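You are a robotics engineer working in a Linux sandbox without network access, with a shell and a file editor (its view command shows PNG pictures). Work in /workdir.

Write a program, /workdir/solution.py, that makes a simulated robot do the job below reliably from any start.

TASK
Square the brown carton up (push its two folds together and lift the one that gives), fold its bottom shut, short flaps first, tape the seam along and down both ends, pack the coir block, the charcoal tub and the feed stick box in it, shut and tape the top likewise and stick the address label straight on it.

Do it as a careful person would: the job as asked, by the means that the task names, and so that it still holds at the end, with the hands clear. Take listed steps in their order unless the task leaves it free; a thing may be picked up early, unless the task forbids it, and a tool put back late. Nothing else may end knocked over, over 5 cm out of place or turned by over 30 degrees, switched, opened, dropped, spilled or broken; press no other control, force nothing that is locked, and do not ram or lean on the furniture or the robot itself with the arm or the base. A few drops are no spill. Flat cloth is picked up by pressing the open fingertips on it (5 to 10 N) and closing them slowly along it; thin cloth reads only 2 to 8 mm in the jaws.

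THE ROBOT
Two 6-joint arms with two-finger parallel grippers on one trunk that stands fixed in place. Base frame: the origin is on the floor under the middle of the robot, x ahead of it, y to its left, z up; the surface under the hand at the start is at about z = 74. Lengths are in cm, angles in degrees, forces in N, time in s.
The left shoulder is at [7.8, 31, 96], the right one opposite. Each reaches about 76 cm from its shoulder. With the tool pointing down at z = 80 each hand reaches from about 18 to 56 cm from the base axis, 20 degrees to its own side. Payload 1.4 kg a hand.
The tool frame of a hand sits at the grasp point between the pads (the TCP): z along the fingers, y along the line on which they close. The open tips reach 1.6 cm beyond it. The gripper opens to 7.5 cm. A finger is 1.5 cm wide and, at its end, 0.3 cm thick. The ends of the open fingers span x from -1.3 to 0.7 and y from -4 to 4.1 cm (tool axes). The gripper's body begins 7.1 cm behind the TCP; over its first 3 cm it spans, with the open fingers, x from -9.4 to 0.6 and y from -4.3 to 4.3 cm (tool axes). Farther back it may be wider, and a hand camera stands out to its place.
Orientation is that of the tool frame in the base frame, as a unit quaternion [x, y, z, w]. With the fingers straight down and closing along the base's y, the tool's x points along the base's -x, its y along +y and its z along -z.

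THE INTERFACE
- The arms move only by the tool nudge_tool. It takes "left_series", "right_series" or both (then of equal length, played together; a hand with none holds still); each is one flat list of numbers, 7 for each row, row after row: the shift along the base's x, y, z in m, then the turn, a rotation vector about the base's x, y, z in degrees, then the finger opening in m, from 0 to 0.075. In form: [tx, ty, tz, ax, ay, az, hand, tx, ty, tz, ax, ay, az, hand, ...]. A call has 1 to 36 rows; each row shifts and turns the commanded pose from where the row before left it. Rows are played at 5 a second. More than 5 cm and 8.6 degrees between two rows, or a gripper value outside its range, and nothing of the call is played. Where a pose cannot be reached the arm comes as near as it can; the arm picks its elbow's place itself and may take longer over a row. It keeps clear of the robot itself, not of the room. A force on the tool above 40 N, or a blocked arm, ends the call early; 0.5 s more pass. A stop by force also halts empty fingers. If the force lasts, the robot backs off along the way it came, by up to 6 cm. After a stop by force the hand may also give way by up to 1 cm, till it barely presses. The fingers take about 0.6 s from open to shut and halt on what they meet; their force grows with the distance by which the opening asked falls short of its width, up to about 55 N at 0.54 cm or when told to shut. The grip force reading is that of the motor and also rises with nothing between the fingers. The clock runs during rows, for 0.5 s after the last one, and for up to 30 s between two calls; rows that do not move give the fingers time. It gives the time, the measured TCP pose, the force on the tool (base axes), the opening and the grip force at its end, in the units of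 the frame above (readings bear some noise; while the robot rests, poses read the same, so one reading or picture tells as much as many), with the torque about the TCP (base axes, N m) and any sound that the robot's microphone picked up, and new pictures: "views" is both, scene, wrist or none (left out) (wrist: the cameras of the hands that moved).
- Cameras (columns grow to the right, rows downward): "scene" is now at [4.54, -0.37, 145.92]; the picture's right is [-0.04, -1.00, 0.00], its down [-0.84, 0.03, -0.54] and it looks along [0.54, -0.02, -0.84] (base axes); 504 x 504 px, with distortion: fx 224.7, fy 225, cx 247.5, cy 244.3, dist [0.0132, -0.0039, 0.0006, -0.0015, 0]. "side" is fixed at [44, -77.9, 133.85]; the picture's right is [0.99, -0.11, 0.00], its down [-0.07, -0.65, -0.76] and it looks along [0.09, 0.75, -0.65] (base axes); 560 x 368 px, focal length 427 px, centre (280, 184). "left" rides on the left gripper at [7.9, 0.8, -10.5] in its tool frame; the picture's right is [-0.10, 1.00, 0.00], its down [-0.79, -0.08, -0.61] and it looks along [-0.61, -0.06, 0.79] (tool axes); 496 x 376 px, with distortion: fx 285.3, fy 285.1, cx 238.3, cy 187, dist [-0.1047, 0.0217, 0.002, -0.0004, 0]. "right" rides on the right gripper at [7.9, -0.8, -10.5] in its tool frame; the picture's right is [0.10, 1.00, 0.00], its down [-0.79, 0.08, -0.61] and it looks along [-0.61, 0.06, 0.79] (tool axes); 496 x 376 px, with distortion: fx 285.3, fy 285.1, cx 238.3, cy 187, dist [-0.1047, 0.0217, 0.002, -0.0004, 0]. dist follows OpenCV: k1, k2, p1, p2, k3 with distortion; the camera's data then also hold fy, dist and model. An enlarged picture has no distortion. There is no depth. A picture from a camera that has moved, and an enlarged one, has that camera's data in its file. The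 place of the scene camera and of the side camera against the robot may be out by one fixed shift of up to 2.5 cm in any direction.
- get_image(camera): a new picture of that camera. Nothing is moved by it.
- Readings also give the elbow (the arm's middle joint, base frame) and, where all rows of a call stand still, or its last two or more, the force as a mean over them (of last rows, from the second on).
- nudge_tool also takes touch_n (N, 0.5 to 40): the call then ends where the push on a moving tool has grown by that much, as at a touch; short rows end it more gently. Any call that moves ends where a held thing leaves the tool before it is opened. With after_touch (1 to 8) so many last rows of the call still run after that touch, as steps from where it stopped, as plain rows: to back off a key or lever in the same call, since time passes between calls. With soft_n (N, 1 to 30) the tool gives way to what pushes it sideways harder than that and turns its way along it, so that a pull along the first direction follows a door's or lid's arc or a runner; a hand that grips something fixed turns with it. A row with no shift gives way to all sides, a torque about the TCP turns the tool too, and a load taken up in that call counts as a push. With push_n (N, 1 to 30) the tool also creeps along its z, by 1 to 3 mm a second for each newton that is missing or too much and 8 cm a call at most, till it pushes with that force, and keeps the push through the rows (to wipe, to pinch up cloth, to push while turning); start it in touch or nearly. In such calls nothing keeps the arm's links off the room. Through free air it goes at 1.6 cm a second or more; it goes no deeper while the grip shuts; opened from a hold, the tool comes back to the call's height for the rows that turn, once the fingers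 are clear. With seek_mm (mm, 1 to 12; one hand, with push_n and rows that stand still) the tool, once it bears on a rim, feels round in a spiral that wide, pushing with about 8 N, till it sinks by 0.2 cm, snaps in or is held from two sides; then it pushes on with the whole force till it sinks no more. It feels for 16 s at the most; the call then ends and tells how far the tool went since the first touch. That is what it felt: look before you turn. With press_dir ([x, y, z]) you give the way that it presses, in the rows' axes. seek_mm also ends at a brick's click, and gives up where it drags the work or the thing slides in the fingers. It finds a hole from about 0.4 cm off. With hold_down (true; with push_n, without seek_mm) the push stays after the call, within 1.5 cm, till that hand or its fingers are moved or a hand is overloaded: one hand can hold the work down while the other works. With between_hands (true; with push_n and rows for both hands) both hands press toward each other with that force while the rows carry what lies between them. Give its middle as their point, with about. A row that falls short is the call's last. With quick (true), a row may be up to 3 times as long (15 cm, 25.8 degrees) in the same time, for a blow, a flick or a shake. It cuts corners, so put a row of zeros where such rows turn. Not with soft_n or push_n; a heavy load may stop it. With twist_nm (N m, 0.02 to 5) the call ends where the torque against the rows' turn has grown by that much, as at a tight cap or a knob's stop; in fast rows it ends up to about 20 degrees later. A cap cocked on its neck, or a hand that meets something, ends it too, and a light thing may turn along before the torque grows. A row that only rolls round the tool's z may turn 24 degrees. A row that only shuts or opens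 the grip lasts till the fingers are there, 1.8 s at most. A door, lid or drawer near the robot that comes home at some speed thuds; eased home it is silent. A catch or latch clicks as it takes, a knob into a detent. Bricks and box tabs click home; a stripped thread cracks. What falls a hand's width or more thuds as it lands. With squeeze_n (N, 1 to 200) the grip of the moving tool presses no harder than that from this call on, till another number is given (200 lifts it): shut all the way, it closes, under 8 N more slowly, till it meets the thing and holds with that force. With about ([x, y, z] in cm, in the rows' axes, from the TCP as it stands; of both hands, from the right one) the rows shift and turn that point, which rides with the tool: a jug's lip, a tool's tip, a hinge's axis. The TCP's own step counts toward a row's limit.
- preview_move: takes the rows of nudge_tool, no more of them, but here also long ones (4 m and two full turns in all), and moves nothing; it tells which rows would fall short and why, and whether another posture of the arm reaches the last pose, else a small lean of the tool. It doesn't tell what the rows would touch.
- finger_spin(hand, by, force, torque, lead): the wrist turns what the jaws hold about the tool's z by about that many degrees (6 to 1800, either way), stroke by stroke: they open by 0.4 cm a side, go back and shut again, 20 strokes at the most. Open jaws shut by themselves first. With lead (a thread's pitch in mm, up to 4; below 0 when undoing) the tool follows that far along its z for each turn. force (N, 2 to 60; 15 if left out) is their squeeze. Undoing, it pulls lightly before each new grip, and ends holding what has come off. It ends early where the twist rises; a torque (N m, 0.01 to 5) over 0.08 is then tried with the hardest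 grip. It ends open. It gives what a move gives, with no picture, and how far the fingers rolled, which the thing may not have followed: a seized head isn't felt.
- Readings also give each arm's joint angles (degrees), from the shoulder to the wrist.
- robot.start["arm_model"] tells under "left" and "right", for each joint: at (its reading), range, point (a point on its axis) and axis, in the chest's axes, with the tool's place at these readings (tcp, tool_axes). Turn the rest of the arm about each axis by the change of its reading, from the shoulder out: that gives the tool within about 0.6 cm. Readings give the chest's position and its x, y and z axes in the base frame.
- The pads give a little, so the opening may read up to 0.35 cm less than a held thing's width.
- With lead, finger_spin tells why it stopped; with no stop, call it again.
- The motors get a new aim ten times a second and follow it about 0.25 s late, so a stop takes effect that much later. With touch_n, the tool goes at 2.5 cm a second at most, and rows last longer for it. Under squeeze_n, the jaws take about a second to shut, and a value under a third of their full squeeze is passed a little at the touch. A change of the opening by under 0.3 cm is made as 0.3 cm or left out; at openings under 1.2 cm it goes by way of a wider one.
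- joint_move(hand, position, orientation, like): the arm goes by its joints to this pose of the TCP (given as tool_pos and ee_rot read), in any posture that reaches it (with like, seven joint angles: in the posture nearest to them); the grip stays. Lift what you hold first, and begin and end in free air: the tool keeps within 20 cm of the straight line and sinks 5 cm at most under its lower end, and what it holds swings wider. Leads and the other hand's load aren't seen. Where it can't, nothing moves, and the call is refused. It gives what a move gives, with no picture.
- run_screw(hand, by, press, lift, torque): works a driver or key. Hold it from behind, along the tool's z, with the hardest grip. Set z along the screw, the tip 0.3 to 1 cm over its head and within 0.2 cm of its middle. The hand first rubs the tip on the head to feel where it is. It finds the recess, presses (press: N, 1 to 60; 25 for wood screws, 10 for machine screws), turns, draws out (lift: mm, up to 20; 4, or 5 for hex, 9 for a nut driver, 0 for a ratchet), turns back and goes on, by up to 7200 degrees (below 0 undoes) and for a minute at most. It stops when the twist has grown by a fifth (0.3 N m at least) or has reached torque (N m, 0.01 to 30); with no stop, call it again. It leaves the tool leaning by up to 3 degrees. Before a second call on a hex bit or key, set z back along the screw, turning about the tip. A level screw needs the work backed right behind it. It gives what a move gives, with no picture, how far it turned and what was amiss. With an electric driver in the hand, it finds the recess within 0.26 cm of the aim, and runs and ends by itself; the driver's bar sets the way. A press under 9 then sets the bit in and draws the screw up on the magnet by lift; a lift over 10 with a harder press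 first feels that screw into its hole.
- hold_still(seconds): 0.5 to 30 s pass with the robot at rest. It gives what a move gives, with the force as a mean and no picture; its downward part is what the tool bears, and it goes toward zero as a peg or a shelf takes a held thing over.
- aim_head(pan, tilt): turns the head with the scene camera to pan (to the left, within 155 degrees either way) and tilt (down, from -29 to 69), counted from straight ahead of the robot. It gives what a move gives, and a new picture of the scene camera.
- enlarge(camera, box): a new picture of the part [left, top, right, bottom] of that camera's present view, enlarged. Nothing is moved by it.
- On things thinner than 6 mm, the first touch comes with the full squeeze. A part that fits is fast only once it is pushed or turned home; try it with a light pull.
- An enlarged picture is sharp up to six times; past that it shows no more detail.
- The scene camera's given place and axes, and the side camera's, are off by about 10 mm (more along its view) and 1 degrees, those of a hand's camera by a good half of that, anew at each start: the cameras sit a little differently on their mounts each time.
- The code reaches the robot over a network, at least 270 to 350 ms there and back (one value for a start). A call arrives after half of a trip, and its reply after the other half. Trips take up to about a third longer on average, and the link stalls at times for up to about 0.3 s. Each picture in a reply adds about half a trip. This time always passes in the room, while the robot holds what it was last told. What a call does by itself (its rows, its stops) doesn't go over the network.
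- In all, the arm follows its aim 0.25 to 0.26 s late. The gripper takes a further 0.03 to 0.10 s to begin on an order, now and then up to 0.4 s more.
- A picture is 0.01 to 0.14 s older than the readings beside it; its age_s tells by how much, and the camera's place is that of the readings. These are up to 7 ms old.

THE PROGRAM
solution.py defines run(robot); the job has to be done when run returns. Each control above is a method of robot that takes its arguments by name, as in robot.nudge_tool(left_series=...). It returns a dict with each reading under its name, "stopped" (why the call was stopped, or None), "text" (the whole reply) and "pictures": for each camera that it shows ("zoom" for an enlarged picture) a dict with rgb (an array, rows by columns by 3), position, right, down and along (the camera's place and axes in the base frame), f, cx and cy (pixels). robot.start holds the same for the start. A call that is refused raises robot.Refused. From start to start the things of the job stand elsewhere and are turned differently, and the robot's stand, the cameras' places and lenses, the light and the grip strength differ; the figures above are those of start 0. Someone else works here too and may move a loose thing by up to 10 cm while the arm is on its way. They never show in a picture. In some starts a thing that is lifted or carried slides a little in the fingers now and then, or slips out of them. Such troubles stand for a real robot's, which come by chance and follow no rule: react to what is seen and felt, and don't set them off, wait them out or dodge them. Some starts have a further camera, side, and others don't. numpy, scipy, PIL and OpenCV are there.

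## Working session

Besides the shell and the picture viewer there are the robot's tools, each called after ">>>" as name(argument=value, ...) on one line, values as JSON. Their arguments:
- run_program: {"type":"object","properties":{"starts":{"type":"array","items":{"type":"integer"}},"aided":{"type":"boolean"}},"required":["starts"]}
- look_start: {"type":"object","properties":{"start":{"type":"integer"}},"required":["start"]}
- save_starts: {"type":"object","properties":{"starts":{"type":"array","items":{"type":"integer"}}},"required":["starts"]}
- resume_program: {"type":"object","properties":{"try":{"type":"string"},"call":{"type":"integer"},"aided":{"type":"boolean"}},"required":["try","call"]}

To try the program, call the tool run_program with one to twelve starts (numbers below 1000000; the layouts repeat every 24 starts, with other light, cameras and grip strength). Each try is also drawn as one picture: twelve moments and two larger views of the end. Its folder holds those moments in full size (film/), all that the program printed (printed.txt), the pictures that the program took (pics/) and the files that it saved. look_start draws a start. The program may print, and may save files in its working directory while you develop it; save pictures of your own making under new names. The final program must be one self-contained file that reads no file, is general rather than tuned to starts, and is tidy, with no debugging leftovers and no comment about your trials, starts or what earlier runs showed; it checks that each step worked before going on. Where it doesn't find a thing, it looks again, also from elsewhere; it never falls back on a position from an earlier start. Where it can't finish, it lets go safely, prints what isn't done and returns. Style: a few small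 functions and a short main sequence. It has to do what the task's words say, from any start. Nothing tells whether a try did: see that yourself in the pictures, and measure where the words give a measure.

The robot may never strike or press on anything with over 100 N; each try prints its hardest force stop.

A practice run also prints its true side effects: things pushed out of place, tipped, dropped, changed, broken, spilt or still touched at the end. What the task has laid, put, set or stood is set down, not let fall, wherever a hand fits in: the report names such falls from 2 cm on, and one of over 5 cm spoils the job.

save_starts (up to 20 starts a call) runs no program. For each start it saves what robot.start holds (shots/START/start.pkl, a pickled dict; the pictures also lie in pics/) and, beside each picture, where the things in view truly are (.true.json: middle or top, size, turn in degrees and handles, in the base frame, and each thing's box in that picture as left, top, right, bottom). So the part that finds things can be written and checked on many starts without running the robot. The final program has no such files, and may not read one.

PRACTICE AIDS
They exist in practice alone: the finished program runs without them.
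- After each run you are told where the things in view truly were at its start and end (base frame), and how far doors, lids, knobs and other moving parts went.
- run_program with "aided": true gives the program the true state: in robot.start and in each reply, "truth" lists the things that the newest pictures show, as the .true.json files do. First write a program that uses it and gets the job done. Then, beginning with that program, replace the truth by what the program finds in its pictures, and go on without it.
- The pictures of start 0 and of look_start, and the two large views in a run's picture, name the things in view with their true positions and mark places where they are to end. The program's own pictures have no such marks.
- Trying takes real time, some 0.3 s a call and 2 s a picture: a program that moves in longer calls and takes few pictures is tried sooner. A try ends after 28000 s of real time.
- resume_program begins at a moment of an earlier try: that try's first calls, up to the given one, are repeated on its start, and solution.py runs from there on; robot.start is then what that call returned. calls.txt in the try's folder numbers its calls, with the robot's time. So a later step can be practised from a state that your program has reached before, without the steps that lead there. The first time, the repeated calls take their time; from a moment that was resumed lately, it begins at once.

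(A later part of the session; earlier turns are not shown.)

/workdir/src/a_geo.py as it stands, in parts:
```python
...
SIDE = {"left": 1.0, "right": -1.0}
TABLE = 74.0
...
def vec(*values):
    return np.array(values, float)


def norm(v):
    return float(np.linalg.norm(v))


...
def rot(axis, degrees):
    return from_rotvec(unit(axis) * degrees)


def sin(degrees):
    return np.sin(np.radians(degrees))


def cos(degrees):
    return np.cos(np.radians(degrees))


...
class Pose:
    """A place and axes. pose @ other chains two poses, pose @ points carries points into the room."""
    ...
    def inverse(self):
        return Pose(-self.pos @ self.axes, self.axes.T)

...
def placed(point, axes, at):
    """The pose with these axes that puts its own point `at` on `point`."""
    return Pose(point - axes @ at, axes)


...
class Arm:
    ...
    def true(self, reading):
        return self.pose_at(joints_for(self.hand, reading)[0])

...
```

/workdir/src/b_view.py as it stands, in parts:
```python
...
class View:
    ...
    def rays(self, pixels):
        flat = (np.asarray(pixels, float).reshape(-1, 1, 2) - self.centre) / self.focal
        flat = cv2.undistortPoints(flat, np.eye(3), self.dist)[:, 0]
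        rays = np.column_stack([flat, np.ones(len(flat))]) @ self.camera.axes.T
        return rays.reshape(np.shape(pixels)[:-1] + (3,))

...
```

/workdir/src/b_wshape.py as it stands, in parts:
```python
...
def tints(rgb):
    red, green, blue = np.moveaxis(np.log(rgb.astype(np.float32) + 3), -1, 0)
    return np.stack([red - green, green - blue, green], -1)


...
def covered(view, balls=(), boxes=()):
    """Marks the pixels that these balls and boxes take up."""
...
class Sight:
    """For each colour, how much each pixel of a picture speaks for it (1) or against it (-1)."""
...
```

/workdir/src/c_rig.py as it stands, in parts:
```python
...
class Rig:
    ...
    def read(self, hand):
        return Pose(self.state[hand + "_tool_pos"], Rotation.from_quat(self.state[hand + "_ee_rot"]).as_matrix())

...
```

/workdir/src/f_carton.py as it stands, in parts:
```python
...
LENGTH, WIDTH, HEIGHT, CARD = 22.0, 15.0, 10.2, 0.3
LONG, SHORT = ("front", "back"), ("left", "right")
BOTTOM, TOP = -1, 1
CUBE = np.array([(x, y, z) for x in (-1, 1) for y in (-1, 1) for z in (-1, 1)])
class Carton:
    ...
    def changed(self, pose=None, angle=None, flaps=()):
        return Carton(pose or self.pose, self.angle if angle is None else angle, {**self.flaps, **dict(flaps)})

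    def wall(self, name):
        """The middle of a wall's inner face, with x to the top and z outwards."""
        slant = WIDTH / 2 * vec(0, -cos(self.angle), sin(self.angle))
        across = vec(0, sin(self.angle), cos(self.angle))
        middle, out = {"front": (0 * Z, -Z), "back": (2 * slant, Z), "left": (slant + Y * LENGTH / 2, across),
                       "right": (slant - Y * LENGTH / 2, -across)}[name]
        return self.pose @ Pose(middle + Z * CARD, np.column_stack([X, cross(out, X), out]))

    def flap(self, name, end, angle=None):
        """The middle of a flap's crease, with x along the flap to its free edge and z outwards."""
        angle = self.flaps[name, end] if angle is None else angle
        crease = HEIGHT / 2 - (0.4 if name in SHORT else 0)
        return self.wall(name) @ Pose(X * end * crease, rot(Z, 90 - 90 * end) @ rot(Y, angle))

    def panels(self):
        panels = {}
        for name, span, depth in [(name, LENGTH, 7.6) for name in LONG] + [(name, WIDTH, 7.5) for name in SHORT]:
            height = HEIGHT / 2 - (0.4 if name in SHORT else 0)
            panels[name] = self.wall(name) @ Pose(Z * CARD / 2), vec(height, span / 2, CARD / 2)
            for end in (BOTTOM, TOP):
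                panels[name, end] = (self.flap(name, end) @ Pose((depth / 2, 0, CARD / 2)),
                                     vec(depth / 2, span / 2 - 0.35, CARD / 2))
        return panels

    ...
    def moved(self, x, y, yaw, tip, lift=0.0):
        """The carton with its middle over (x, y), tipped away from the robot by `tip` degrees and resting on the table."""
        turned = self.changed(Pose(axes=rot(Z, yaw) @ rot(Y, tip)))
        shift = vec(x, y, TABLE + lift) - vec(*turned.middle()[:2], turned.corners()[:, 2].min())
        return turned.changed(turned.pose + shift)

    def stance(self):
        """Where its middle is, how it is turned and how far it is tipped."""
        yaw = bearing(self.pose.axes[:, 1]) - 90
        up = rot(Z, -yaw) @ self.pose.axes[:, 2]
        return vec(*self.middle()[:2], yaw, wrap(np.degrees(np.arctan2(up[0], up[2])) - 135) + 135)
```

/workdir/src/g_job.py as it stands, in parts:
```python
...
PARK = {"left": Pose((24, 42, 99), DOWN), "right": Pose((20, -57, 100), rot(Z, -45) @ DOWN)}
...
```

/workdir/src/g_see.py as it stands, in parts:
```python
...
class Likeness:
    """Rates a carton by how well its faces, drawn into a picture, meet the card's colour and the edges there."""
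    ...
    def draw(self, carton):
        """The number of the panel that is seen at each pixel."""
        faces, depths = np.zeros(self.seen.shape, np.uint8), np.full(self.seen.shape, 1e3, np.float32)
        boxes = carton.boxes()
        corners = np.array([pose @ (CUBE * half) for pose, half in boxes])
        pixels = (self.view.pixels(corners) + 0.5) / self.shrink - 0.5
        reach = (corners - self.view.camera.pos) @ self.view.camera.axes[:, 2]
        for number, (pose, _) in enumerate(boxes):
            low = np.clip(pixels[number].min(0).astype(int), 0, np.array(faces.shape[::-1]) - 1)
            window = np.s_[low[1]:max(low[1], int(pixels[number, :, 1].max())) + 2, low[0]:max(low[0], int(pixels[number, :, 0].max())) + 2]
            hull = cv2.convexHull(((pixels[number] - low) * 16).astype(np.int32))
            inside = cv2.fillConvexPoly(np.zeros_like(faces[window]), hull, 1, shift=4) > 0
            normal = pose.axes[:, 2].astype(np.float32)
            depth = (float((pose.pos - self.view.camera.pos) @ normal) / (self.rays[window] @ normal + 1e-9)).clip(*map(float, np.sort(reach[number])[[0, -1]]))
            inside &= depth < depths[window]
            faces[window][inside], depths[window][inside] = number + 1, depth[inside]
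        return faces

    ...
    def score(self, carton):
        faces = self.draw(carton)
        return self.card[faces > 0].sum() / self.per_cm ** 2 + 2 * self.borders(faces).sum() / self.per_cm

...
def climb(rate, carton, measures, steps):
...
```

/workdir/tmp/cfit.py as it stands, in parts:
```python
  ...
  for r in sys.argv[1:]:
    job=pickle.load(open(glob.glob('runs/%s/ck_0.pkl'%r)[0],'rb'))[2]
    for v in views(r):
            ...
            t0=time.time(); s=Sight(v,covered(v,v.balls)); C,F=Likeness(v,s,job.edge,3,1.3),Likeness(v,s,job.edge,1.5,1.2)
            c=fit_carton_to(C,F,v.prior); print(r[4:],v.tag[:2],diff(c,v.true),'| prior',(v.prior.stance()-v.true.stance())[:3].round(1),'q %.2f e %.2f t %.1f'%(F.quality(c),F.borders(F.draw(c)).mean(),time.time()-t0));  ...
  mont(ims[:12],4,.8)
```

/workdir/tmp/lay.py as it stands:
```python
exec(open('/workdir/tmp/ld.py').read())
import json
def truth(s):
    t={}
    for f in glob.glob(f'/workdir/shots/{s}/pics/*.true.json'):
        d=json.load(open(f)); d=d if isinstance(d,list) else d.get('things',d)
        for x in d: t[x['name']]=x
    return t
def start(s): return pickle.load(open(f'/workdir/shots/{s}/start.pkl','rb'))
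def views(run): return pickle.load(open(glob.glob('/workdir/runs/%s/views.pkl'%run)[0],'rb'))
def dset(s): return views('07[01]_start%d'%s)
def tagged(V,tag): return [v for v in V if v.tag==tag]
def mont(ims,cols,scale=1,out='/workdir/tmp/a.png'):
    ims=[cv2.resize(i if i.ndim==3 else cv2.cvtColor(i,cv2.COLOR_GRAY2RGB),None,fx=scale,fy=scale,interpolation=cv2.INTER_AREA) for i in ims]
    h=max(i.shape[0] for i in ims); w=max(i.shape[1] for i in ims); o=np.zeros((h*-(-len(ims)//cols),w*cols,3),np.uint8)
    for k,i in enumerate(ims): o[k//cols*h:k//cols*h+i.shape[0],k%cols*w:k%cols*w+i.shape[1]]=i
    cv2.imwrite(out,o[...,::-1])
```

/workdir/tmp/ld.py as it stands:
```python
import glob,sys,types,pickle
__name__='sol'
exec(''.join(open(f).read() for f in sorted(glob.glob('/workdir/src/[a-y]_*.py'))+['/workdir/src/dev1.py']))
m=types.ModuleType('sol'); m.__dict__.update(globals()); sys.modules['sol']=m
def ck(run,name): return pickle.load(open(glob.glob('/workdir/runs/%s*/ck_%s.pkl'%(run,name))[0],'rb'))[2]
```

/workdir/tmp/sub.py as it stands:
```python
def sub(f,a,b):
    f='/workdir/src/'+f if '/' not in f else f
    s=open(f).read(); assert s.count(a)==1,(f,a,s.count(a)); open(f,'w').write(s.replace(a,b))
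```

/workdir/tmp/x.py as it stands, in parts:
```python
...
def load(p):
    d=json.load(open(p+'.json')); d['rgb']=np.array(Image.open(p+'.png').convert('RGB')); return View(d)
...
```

View /workdir/tmp/a.png

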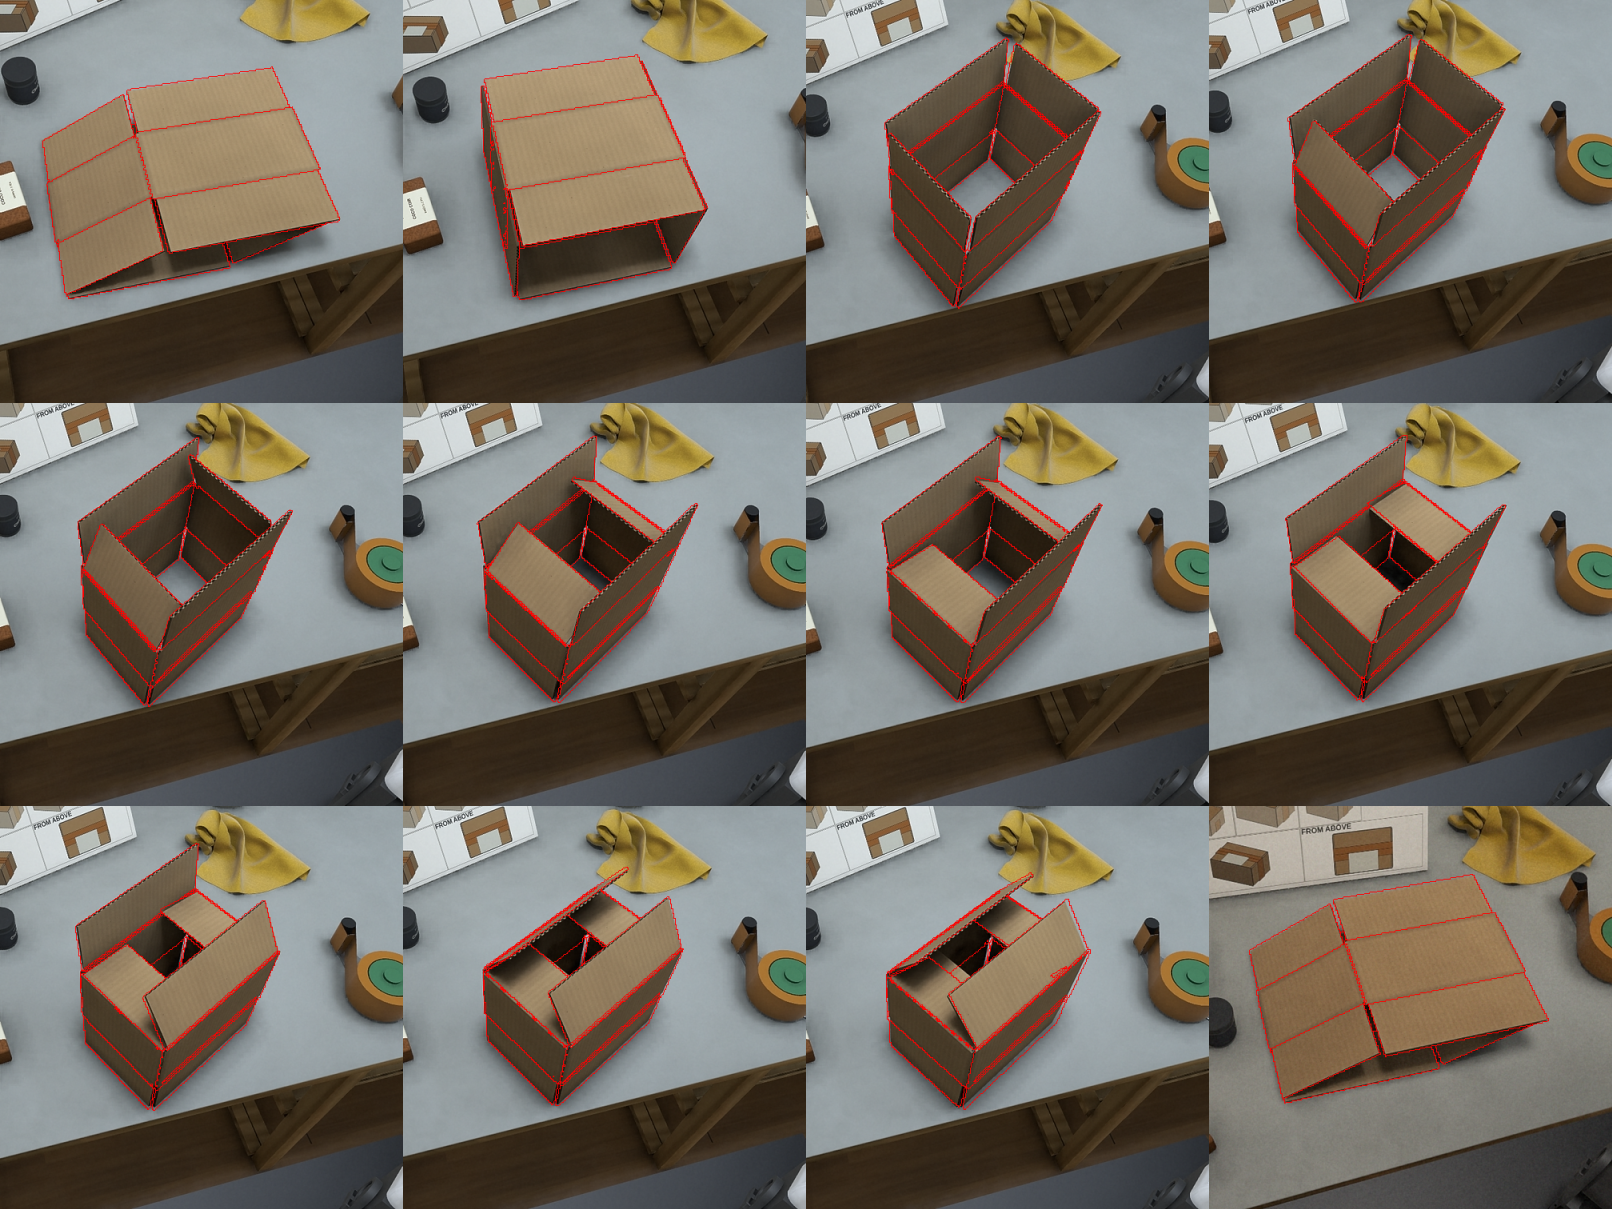

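```bash
cd /workdir; python - <<'E'
exec(open('/workdir/tmp/sub.py').read())
sub('g_see.py','inside &= depth < depths[window]','inside &= depth < depths[window] - 0.05')
E
python tmp/cfit.py 072_start0 072_start13 | cut -c1-100 | grep '/'; cat > tmp/t.py <<'E'
import sys; A=sys.argv[1:]; sys.argv=sys.argv[:1]
exec(open('/workdir/tmp/cfit.py').read())
ims=[]
for r in A:
    job=pickle.load(open(glob.glob('runs/%s/ck_0.pkl'%r)[0],'rb'))[2]
    for v in views(r):
        if hasattr(v,'true') and v.true.err<.4 and max(norm(v.hands[h].pos-PARK[h].pos) for h in SIDE)<6 and v.tag[0] in '45':
            s=Sight(v,covered(v,v.balls)); C,F=Likeness(v,s,job.edge,3,1.3),Likeness(v,s,job.edge,1.5,1.2)
            c=climb(F.score,v.true,['x','y','yaw','angle'],(.3,.15,.07)); im=np.full((200,4*200,3),255,np.uint8)
            for i,w in enumerate(LONG+SHORT):
                k=(w,BOTTOM); a=np.arange(-12,112,2); x=lambda a:(i*200+20+a*1.5)
                cv2.line(im,(int(x(c.flaps[k])),0),(int(x(c.flaps[k])),200),(0,200,0)); cv2.line(im,(i*200,0),(i*200,200),(0,0,0)); cv2.line(im,(i*200,0),(i*200+200,0),(0,0,0))
                for L,col in((C,(0,0,255)),(F,(255,0,0))):
                    sc=np.array([L.score(c.changed(flaps={k:b})) for b in a]); cv2.polylines(im,[np.column_stack([x(a),10+(sc.max()-sc)*6]).astype(np.int32)],False,col)
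            ims.append(im)
mont(ims,2,.9)
E
python tmp/t.py 072_start0 072_start13
```

```text
start0 4  [-0.3  0.3  0.2 -0.2] ang -1 lb 47/59 rb 50/54 | prior [-0.5  0.1 -1.3] q 0.96 e 0.27 t 0.
start0 4  [-0.2  0.3  0.1  0.1] ang -0 lb 23/90 | prior [-0.4  0.3  0. ] q 0.95 e 0.29 t 0.8
start0 4  [-0.4  0.2  0.9 -0.2] ang -1 rb 84/90 | prior [-0.6  0.4  1.4] q 0.92 e 0.28 t 0.8
start0 5  [-0.3  0.2 -0.2 -0.1] ang -0 bb 33/37 | prior [-0.1  0.2 -0.2] q 0.91 e 0.31 t 0.9
start0 5  [-0.4  0.1 -0.3 -0.1] ang +2 bb 35/53 lb 107/87 rb 82/87 | prior [ 0.4  0.2 -0.3] q 0.87 e
start13 4  [-0.2 -0.2  0.7  0. ] ang -1 lb 21/25 | prior [ 0.1 -0.2 -1.7] q 0.93 e 0.24 t 1.0
start13 4  [-0.3 -0.  -0.  -0. ] ang -1 rb 50/54 | prior [-0.1  0.1 -0. ] q 0.92 e 0.26 t 0.9
start13 4  [-0.2 -0.1  0.   0.1] ang -1 lb 97/90 | prior [-0.  -0.1  1.5] q 0.92 e 0.25 t 1.0
start13 4  [-0.4 -0.1  0.2 -0.1] ang +0 bb -8/-4 lb 85/90 | prior [-0.1  0.5 -0.8] q 0.88 e 0.25 t 0
start13 5  [-0.2 -0.2  0.2 -0.3] ang -1 lb 14/90 rb 94/84 | prior [ 0.2 -0.   0.7] q 0.92 e 0.27 t 0
start13 5  [-0.3 -0.2 -0.   0.1] ang -1 lb 108/90 rb 82/86 | prior [-0.   0.1 -0.5] q 0.91 e 0.30 t 
start13 5  [-0.2 -0.1 -0.7  0.2] ang -1 bb 37/53 lb 110/90 rb 40/86 | prior [ 0.1 -0.   0.1] q 0.85 
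```

View /workdir/tmp/a.png

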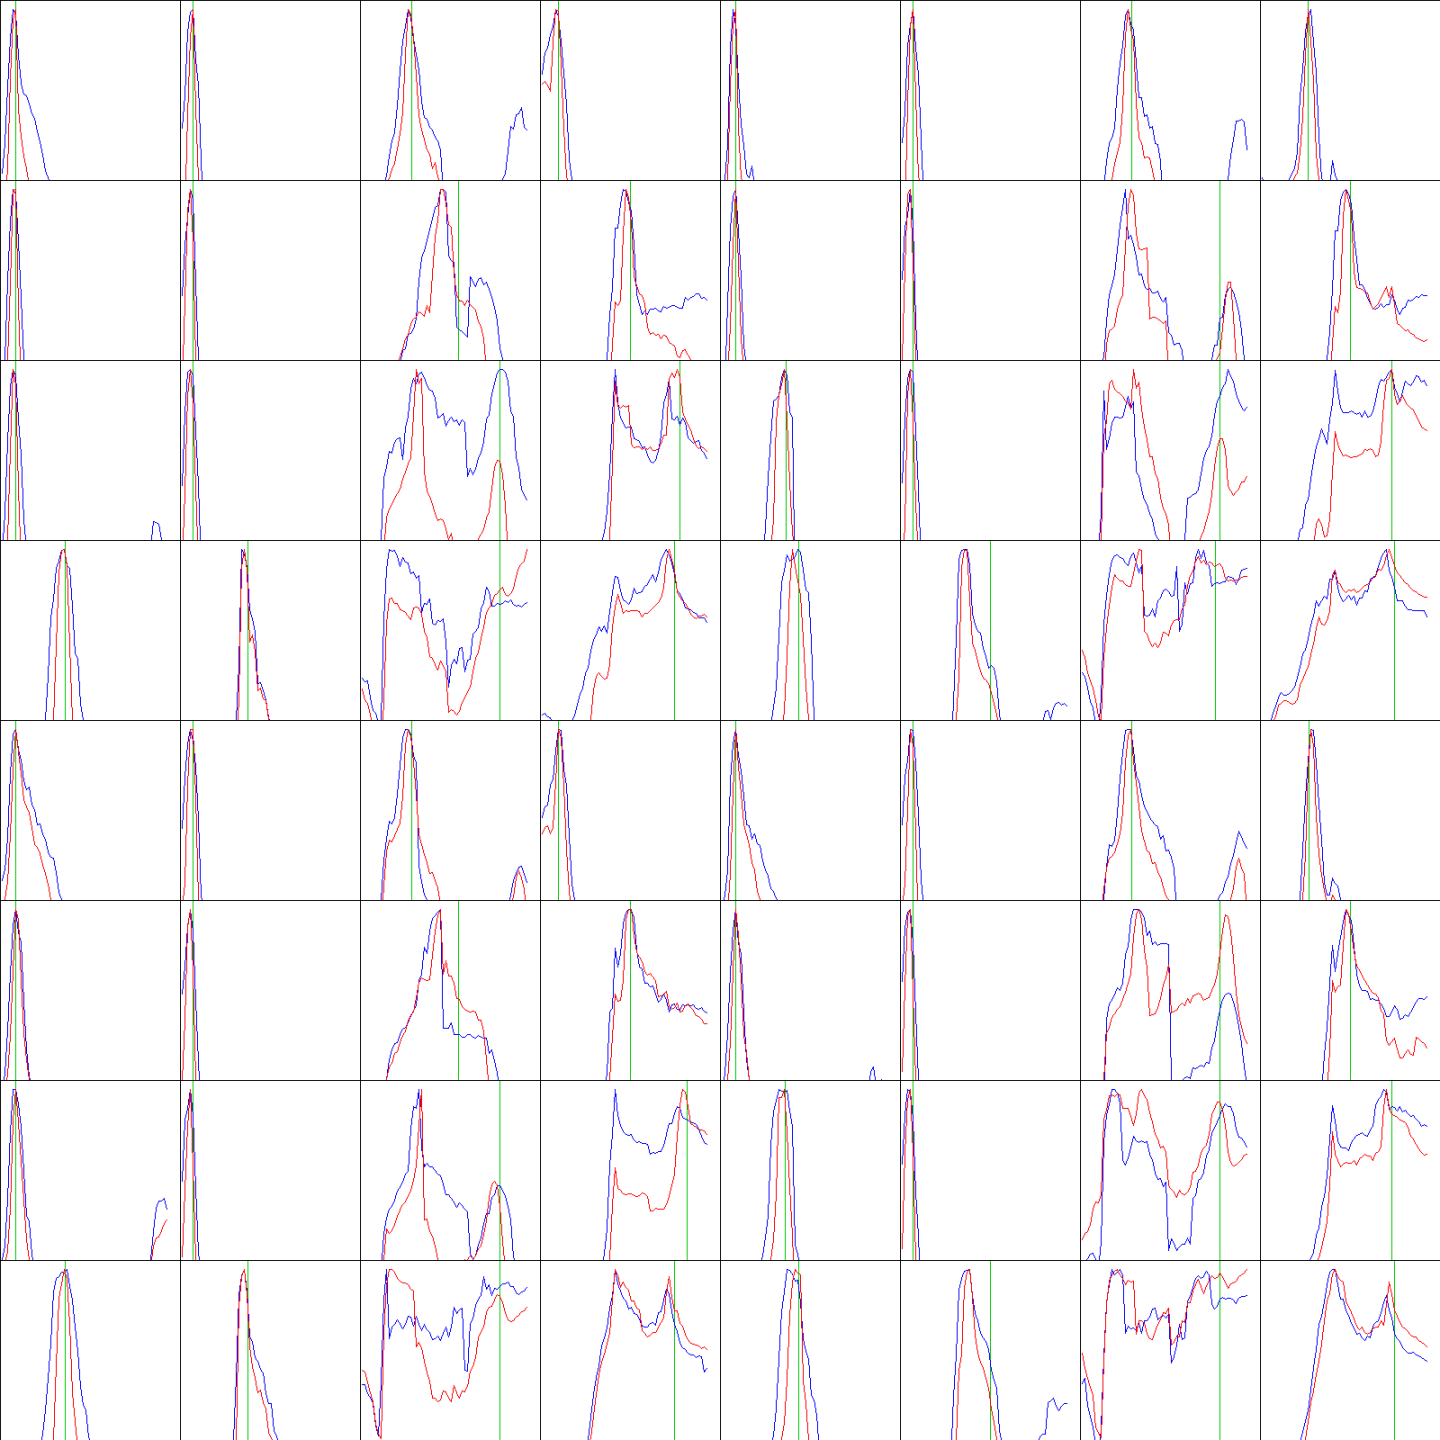

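```bash
cd /workdir; cat > tmp/t3.py <<'E'
exec(open('/workdir/tmp/lay.py').read())
D={}
for r in ('072_start0','072_start13'):
  for v in views(r):
    if hasattr(v,'true') and v.true.err<.4 and v.true.angle>80:
        t=v.truth; c=v.true
        for w in LONG+SHORT:
            wn='brown carton' if w=='front' else 'brown carton %s wall'%w
            for e,en in((BOTTOM,'bottom'),(TOP,'top')):
                n='brown carton %s %s flap'%(w,en)
                if n in t and wn in t:
                    d=(np.array(t[n]['centre'])-t[wn]['centre'])@c.wall(w).axes; D.setdefault((w,en),[]).append((t[n]['now'],d[0]*e,d[2],d[1],t[n].get('size'),t[wn].get('size')))
for k,L in D.items():
    A=np.array([l[:4] for l in L]); a=A[:,0]
    if np.ptp(a)>30:
        M=np.vstack([np.column_stack([a*0+1,a*0,cos(a),sin(a)]),np.column_stack([a*0,a*0+1,-sin(a),cos(a)])]); x=np.linalg.lstsq(M,np.r_[A[:,1],A[:,2]],rcond=None)[0]
        print(k,'hinge x,z (from wall centre) / centre along,out',x,'res',abs(M@x-np.r_[A[:,1],A[:,2]]).max().round(2),'side',A[:,3].mean().round(2),L[0][4:])
    else: print(k,A.mean(0),L[0][4:])
E
python tmp/t3.py
```

```text
('right', 'bottom') hinge x,z (from wall centre) / centre along,out [ 4.7  -0.02  3.8   0.03] res 0.09 side -0.02 (None, None)
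('front', 'bottom') hinge x,z (from wall centre) / centre along,out [ 5.06 -0.05  3.84  0.05] res 0.1 side -0.01 (None, [22.0, 10.1, 0.4])
('front', 'top') [ 0.87  8.81 -0.07  0.  ] (None, [22.0, 10.1, 0.4])
('back', 'bottom') hinge x,z (from wall centre) / centre along,out [ 5.12  0.05  3.8  -0.05] res 0.09 side 0.0 (None, None)
('back', 'top') [ 0.64  8.81 -0.05  0.  ] (None, None)
('left', 'bottom') hinge x,z (from wall centre) / centre along,out [ 4.71 -0.01  3.79  0.02] res 0.08 side -0.02 (None, None)
('left', 'top') [ 0.    8.41 -0.    0.  ] (None, None)
('right', 'top') [ 0.    8.4  -0.   -0.01] (None, None)
```

```bash
cd /workdir; cat > tmp/t3.py <<'E'
exec(open('/workdir/tmp/lay.py').read())
D=[];E=[];H=[]
for r in ('072_start0','072_start13'):
  for v in views(r):
    if hasattr(v,'true') and v.true.err<.4 and v.true.angle>80:
        t=v.truth; g=lambda n:np.array(t[n]['centre'])
        try: D.append(norm(g('brown carton left wall')-g('brown carton right wall')))
        except KeyError: pass
        try: E.append((norm(g('brown carton')-g('brown carton back wall')),v.true.angle,g('brown carton')[2]-74,g('brown carton back wall')[2]-74))
        except KeyError: pass
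print(np.mean(D),np.array(E)[::5])
E
python tmp/t3.py
```

```text
22.35654027714343 [[15.32 86.9   0.2  15.5 ]
 [15.39 87.4  12.6  12.6 ]
 [15.32 86.7   0.2  15.5 ]
 [15.34 87.4  12.6  12.6 ]]
```

```bash
cd /workdir; python - <<'E'
exec(open('/workdir/tmp/sub.py').read())
sub('f_carton.py','''self.wall(name) @ Pose(X * end * crease, rot(Z, 90 - 90 * end) @ rot(Y, angle))''','''self.wall(name) @ placed(vec(end * crease, 0, CARD / 2), rot(Z, 90 - 90 * end) @ rot(Y, angle), Z * CARD / 2)''')
sub('f_carton.py','vec(height, span / 2, CARD / 2)','vec(height, (span + CARD) / 2, CARD / 2)')
sub('f_carton.py','(LENGTH, 7.6) for' if 0 else '[(name, LENGTH, 7.6) for name in LONG] + [(name, WIDTH, 7.5) for name in SHORT]','[(name, LENGTH, 7.6) for name in LONG] + [(name, WIDTH, 7.6) for name in SHORT]')
sub('g_see.py','pose @ (CUBE * half) for','pose @ (CUBE[::2] * half * (1, 1, 0)) for')
E
python tmp/cfit.py 072_start0 072_start13 | cut -c1-100 | grep '/'; python tmp/t.py 072_start0 072_start13
```

```text
start0 4  [-0.2  0.1 -0.  -0.2] ang -1 bb -8/-4 lb 66/59 | prior [-0.5  0.1 -1.3] q 0.94 e 0.28 t 1.
start0 4  [-0.4  0.3  0.4  0.1] ang -1 lb 94/90 | prior [-0.4  0.3  0. ] q 0.96 e 0.30 t 0.8
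start0 4  [-0.3  0.2 -0.1 -0.2] ang +2 lb 86/90 | prior [-0.6  0.4  1.4] q 0.91 e 0.30 t 0.9
start0 5  [ 0.2 -0.2  0.5  0.2] ang +4 fb 31/36 | prior [0.2 0.2 0.5] q 0.81 e 0.24 t 0.9
start0 5  [-0.4  0.2 -0.2 -0.1] ang +1 bb 32/37 | prior [-0.1  0.2 -0.2] q 0.88 e 0.32 t 0.9
start0 5  [-0.3  0.3 -0.3 -0.1] ang -0 bb 37/53 lb 101/87 rb 83/87 | prior [ 0.4  0.2 -0.3] q 0.94 e
start13 4  [-0.3 -0.2 -0.8 -0. ] ang +1 lb 68/59 | prior [-0.1  0.1 -0. ] q 0.92 e 0.30 t 1.0
start13 4  [-0.3 -0.1 -0.5  0.1] ang +0 bb -8/-4 lb 94/90 | prior [-0.  -0.1  1.5] q 0.93 e 0.30 t 0
start13 4  [-0.1 -0.2  0.2 -0.1] ang -2 lb 84/90 | prior [-0.1  0.5 -0.8] q 0.86 e 0.30 t 0.9
start13 5  [-0.3 -0.  -0.3 -0.3] ang -1 lb 84/90 | prior [ 0.2 -0.   0.7] q 0.93 e 0.31 t 0.9
start13 5  [-0.4  0.1 -0.5  0.1] ang -3 bb 33/37 rb 80/86 | prior [-0.   0.1 -0.5] q 0.89 e 0.28 t 0
start13 5  [-0.4 -0.   0.1  0.2] ang -1 bb 39/53 lb 86/90 rb 47/86 | prior [ 0.1 -0.   0.1] q 0.91 e
```

View /workdir/tmp/a.png

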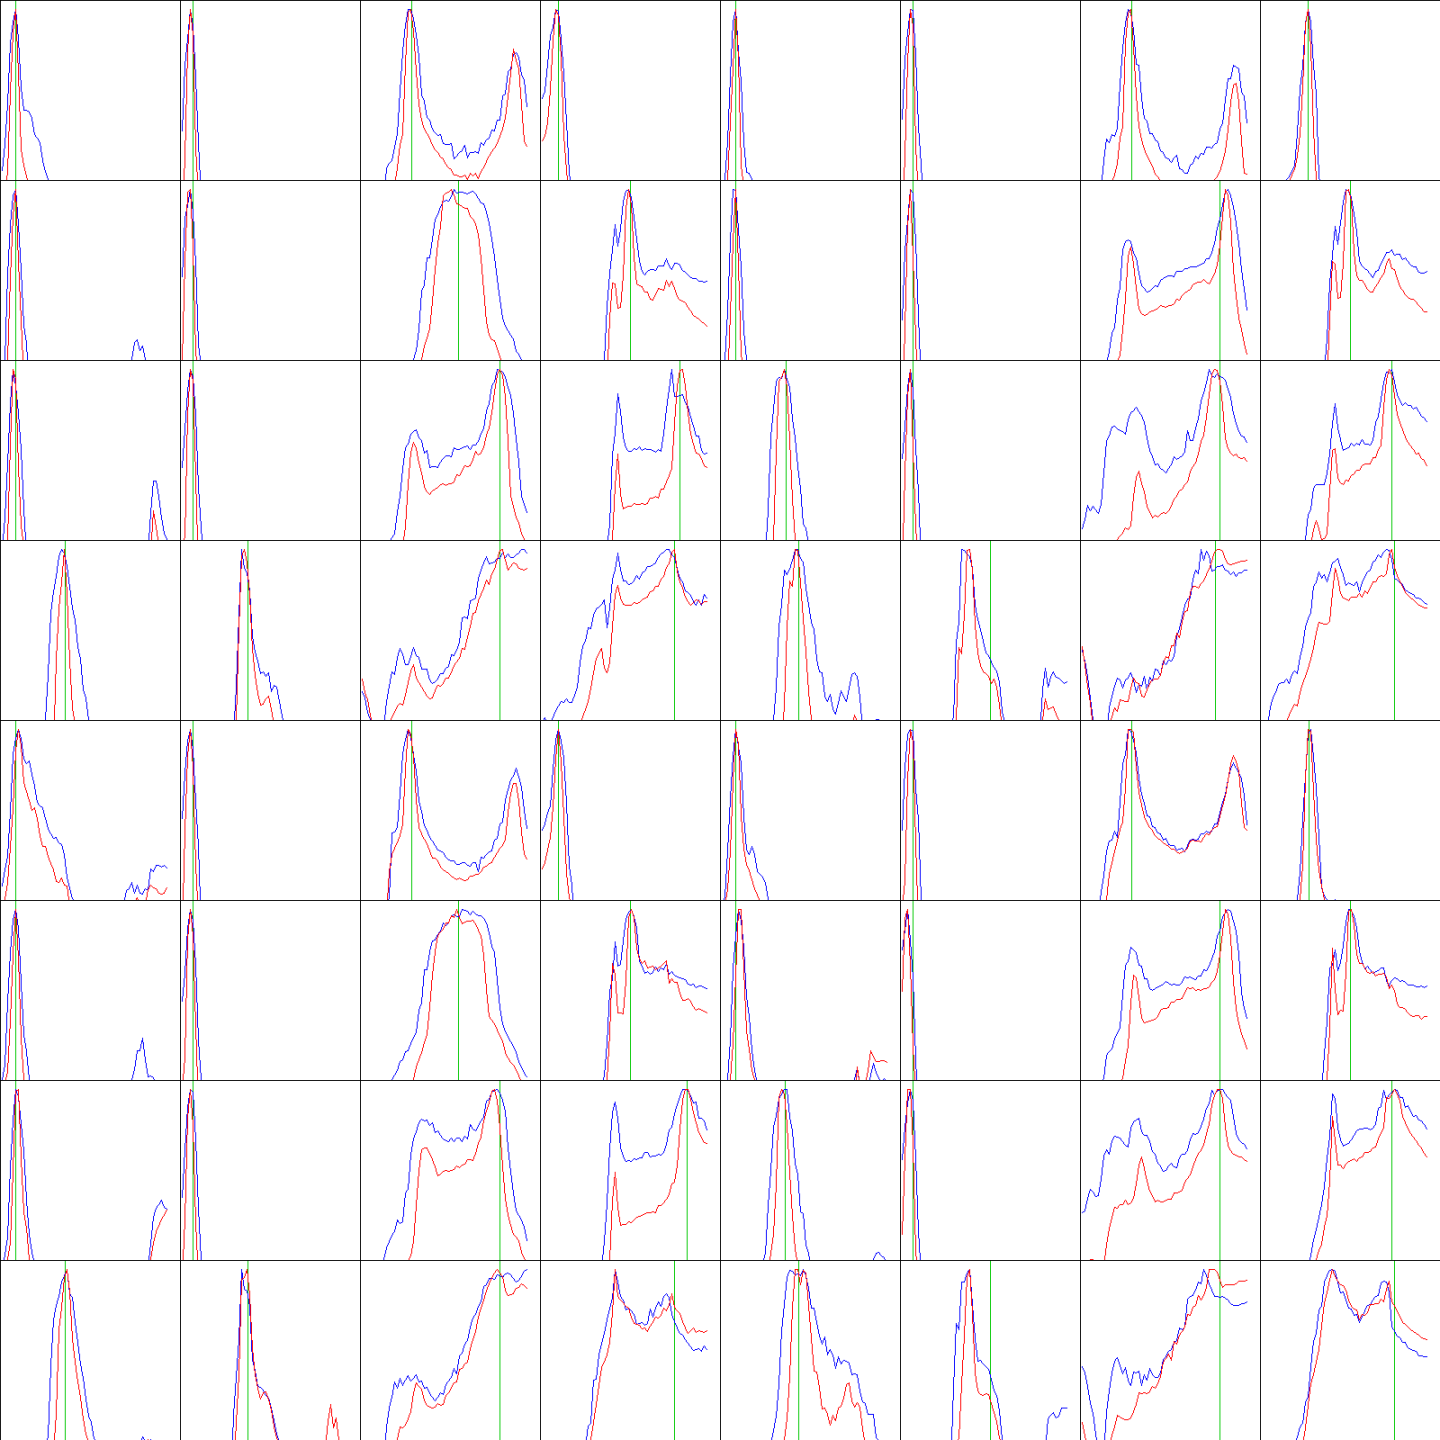

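```bash
cd /workdir; cat > src/g_see.py <<'E'


# ---------------------------------------------------------------- seeing the opened carton

class Likeness:
    """Rates a carton by how well its faces, drawn into a picture, meet the card's colour and the edges there."""

    def __init__(self, sight, table_from, shrink):
        self.view, self.shrink, eye = sight.view, shrink, sight.view.camera.pos
        small = lambda image: cv2.resize(np.float32(image), None, fx=1 / shrink, fy=1 / shrink, interpolation=cv2.INTER_AREA)
        self.seen, self.per_cm = small(sight.seen) > 0.99, self.view.focal[0] / shrink / 70
        grid = np.moveaxis(np.indices(self.seen.shape)[::-1], 0, -1)
        self.rays = np.float32(self.view.rays((grid + 0.5) * shrink - 0.5))
        on_table = eye[0] + self.rays[..., 0] * (TABLE - eye[2]) / self.rays[..., 2] > table_from
        card = -small(np.max([sight.evidence[colour] for colour in ("plain", "yellow", "green")], 0))
        self.card = np.where(on_table & (small(sight.evidence["dark"]) < 0), card, card.clip(None, 0))
        tint = cv2.GaussianBlur(small(tints(self.view.rgb) * (1.5, 1.5, 1)), (0, 0), 0.7)
        steps = [np.linalg.norm(np.roll(tint, 2, axis) - np.roll(tint, -1, axis), axis=2) for axis in (0, 1)]
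        self.edges = [(step / (np.hypot(*steps) + 0.1) - 0.25) * self.seen / 3 for step in steps]

    def draw(self, carton):
        """The number of the panel that is seen at each pixel."""
        faces, depths = np.zeros(self.seen.shape, np.uint8), np.full(self.seen.shape, 1e3, np.float32)
        boxes, camera = carton.boxes(), self.view.camera
        corners = np.array([pose @ (half * [(1, 1, 0), (1, -1, 0), (-1, -1, 0), (-1, 1, 0)]) for pose, half in boxes])
        pixels, ranges = (self.view.pixels(corners) + 0.5) / self.shrink - 0.5, (camera.inverse() @ corners)[..., 2]
        for number, (pose, _) in enumerate(boxes):
            low, high = (np.clip(end(pixels[number], 0), 0, min(faces.shape) - 1).astype(int) for end in (np.min, np.max))
            window = np.s_[low[1]:high[1] + 2, low[0]:high[0] + 2]
            inside = cv2.fillConvexPoly(0 * faces[window], np.int32((pixels[number] - low) * 16), 1, shift=4) > 0
            normal = np.float32(pose.axes[:, 2] / ((pose.pos - camera.pos) @ pose.axes[:, 2]))
            depth = 1 / (self.rays[window] @ normal).clip(*np.float32([1 / ranges[number].max(), 1 / ranges[number].min()]))
            inside &= depth < depths[window] - 0.02
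            faces[window][inside], depths[window][inside] = number + 1, depth[inside]
        return faces

    def score(self, carton):
        faces = self.draw(carton)
        edges = sum(self.edges[axis][np.roll(faces, 2, axis) != np.roll(faces, -1, axis)].sum() for axis in (0, 1))
        return self.card[faces > 0].sum() / self.per_cm ** 2 + 2 * edges / self.per_cm

    def quality(self, carton):
        """Near 1 if card fills the carton's outline and ends there."""
        inside, band = np.uint8(self.draw(carton) > 0), np.ones((2 * int(self.per_cm) + 1,) * 2, np.uint8)
        share = lambda part, sign: (sign * self.card[part > 0] > 0.3).sum() / (20 + (part * self.seen).sum())
        return 1 - share(inside - cv2.erode(inside, band), -1) - share(cv2.dilate(inside, band) - inside, 1)


def climb(rate, carton, step, least_step, flaps=()):
    """Tries small changes of the carton's place, its walls' angle and these flaps, and keeps what rates better."""
    random, best = np.random.default_rng(0), rate(carton)
    while step > least_step:
        change = step * random.normal(size=4 + len(flaps)) * (random.random(4 + len(flaps)) < 2 / (4 + len(flaps)))
        if change.any():
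            trial = carton.changed(angle=np.clip(carton.angle + 5 * change[3], 2, 120),
                                   flaps={flap: carton.flaps[flap] + 10 * turn for flap, turn in zip(flaps, change[4:])})
            trial = trial.moved(*carton.stance() + change[:4] * (1, 1, 5, 0))
            score = rate(trial)
            carton, best, step = (trial, score, step) if score > best else (carton, best, step * 0.985)
    return carton


def fit_carton_to(coarse, fine, guess):
    """Fits the carton's place, the angle of its walls and the flaps that show at its upper end."""
    end = {90: BOTTOM, 270: TOP}.get(90 * round(guess.stance()[3] / 90))
    flaps = [(wall, end) for wall in LONG + SHORT * all(guess.flaps[wall, end] < 20 for wall in LONG)] if end else []
    doubt = lambda carton: sum(min(2.5, abs(carton.flaps[flap] - guess.flaps[flap]) / 8) for flap in flaps)
    rough, exact = (lambda carton, likeness=likeness: likeness.score(carton) - doubt(carton) for likeness in (coarse, fine))
    carton = climb(rough, guess, 2, 0.2)
    for flap in flaps * 2:
        carton = max((carton.changed(flaps={flap: angle}) for angle in np.arange(-12, 103, 3.0)), key=exact)
        carton = climb(exact, carton, 0.25, 0.15)
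    return climb(exact, carton, 0.4, 0.04, flaps)
E
sed -i 's/Likeness(v,s,job.edge,3,1.3),Likeness(v,s,job.edge,1.5,1.2)/Likeness(s,job.edge,3),Likeness(s,job.edge,1.5)/; s/ e %.2f//; s/F.borders(F.draw(c)).mean(),//' tmp/cfit.py tmp/t.py; sed -i "s/climb(F.score,v.true,\['x','y','yaw','angle'\],(.3,.15,.07))/climb(F.score,v.true,.3,.05)/" tmp/t.py
python tmp/cfit.py 072_start0 072_start13 | cut -c1-120
```

```text
start0 2  [-0.1  0.2  0.  -0.3] ang -0  | prior [-0.4 -0.1 -0.4] q 0.97 t 0.9
start0 2  [-0.1  0.2  0.2  0.3] ang -1  | prior [-0.3 -0.1 -0.4] q 0.98 t 0.8
start0 3  [-0.2  0.2 -0.2 -0. ] ang +0  | prior [0.7 0.  1.3] q 0.92 t 1.9
start0 4  [-0.3  0.2 -0.4  0.1] ang -0  | prior [-0.1  0.4  0.4] q 0.91 t 2.0
start0 4  [-0.2  0.3 -0.4 -0. ] ang +0  | prior [-0.1 -0.1 -0.8] q 0.95 t 2.1
start0 4  [-0.4  0.2  0.  -0.2] ang -0 bb -8/-4 lb 47/59 | prior [-0.5  0.1 -1.3] q 0.95 t 2.2
start0 4  [-0.3  0.3 -0.2  0.1] ang +0 lb 95/90 | prior [-0.4  0.3  0. ] q 0.96 t 2.1
start0 4  [-0.2  0.2 -0.5 -0.2] ang +0  | prior [-0.6  0.4  1.4] q 0.92 t 2.1
start0 5  [-0.3  0.3 -0.2  0.2] ang -1 fb 32/36 rb 90/84 | prior [0.2 0.2 0.5] q 0.93 t 1.5
start0 5  [-0.3  0.3  0.1 -0.1] ang -0  | prior [-0.1  0.2 -0.2] q 0.94 t 1.5
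start0 5  [-0.2  0.2 -0.2 -0.1] ang -1 fb 41/45 bb 38/53 | prior [ 0.4  0.2 -0.3] q 0.94 t 1.5
start13 2  [-0.1 -0.3 -0.2 -0.2] ang -1  | prior [-0.7 -0.6 -0.9] q 0.96 t 0.8
start13 2  [-0.1 -0.2 -0.4  0.1] ang -0  | prior [-0.2 -0.8 -1.3] q 0.93 t 0.8
start13 3  [-0.1 -0.2 -0.7  0.1] ang +0  | prior [0.9 0.  1. ] q 0.94 t 2.1
start13 4  [-0.2 -0.2 -0.5 -0.1] ang +0  | prior [-0.2  0.1 -0.1] q 0.93 t 2.1
start13 4  [-0.2 -0.2 -0.5  0. ] ang +0  | prior [ 0.1 -0.2 -1.7] q 0.94 t 2.1
start13 4  [-0.1 -0.2 -0.6 -0. ] ang -0 lb 52/59 | prior [-0.1  0.1 -0. ] q 0.93 t 2.1
start13 4  [-0.2 -0.2 -0.5  0.1] ang +1 bb -8/-4 lb 95/90 | prior [-0.  -0.1  1.5] q 0.93 t 2.0
start13 4  [-0.2 -0.2 -0.6 -0.1] ang +1 lb 84/90 | prior [-0.1  0.5 -0.8] q 0.88 t 1.9
start13 5  [-0.2 -0.3  0.1 -0.3] ang +1 rb 96/84 | prior [ 0.2 -0.   0.7] q 0.93 t 1.4
start13 5  [-0.2 -0.2 -0.2  0.1] ang -1  | prior [-0.   0.1 -0.5] q 0.93 t 1.4
start13 5  [-0.1 -0.3  0.1  0.2] ang -0 bb 39/53 | prior [ 0.1 -0.   0.1] q 0.93 t 1.4
```

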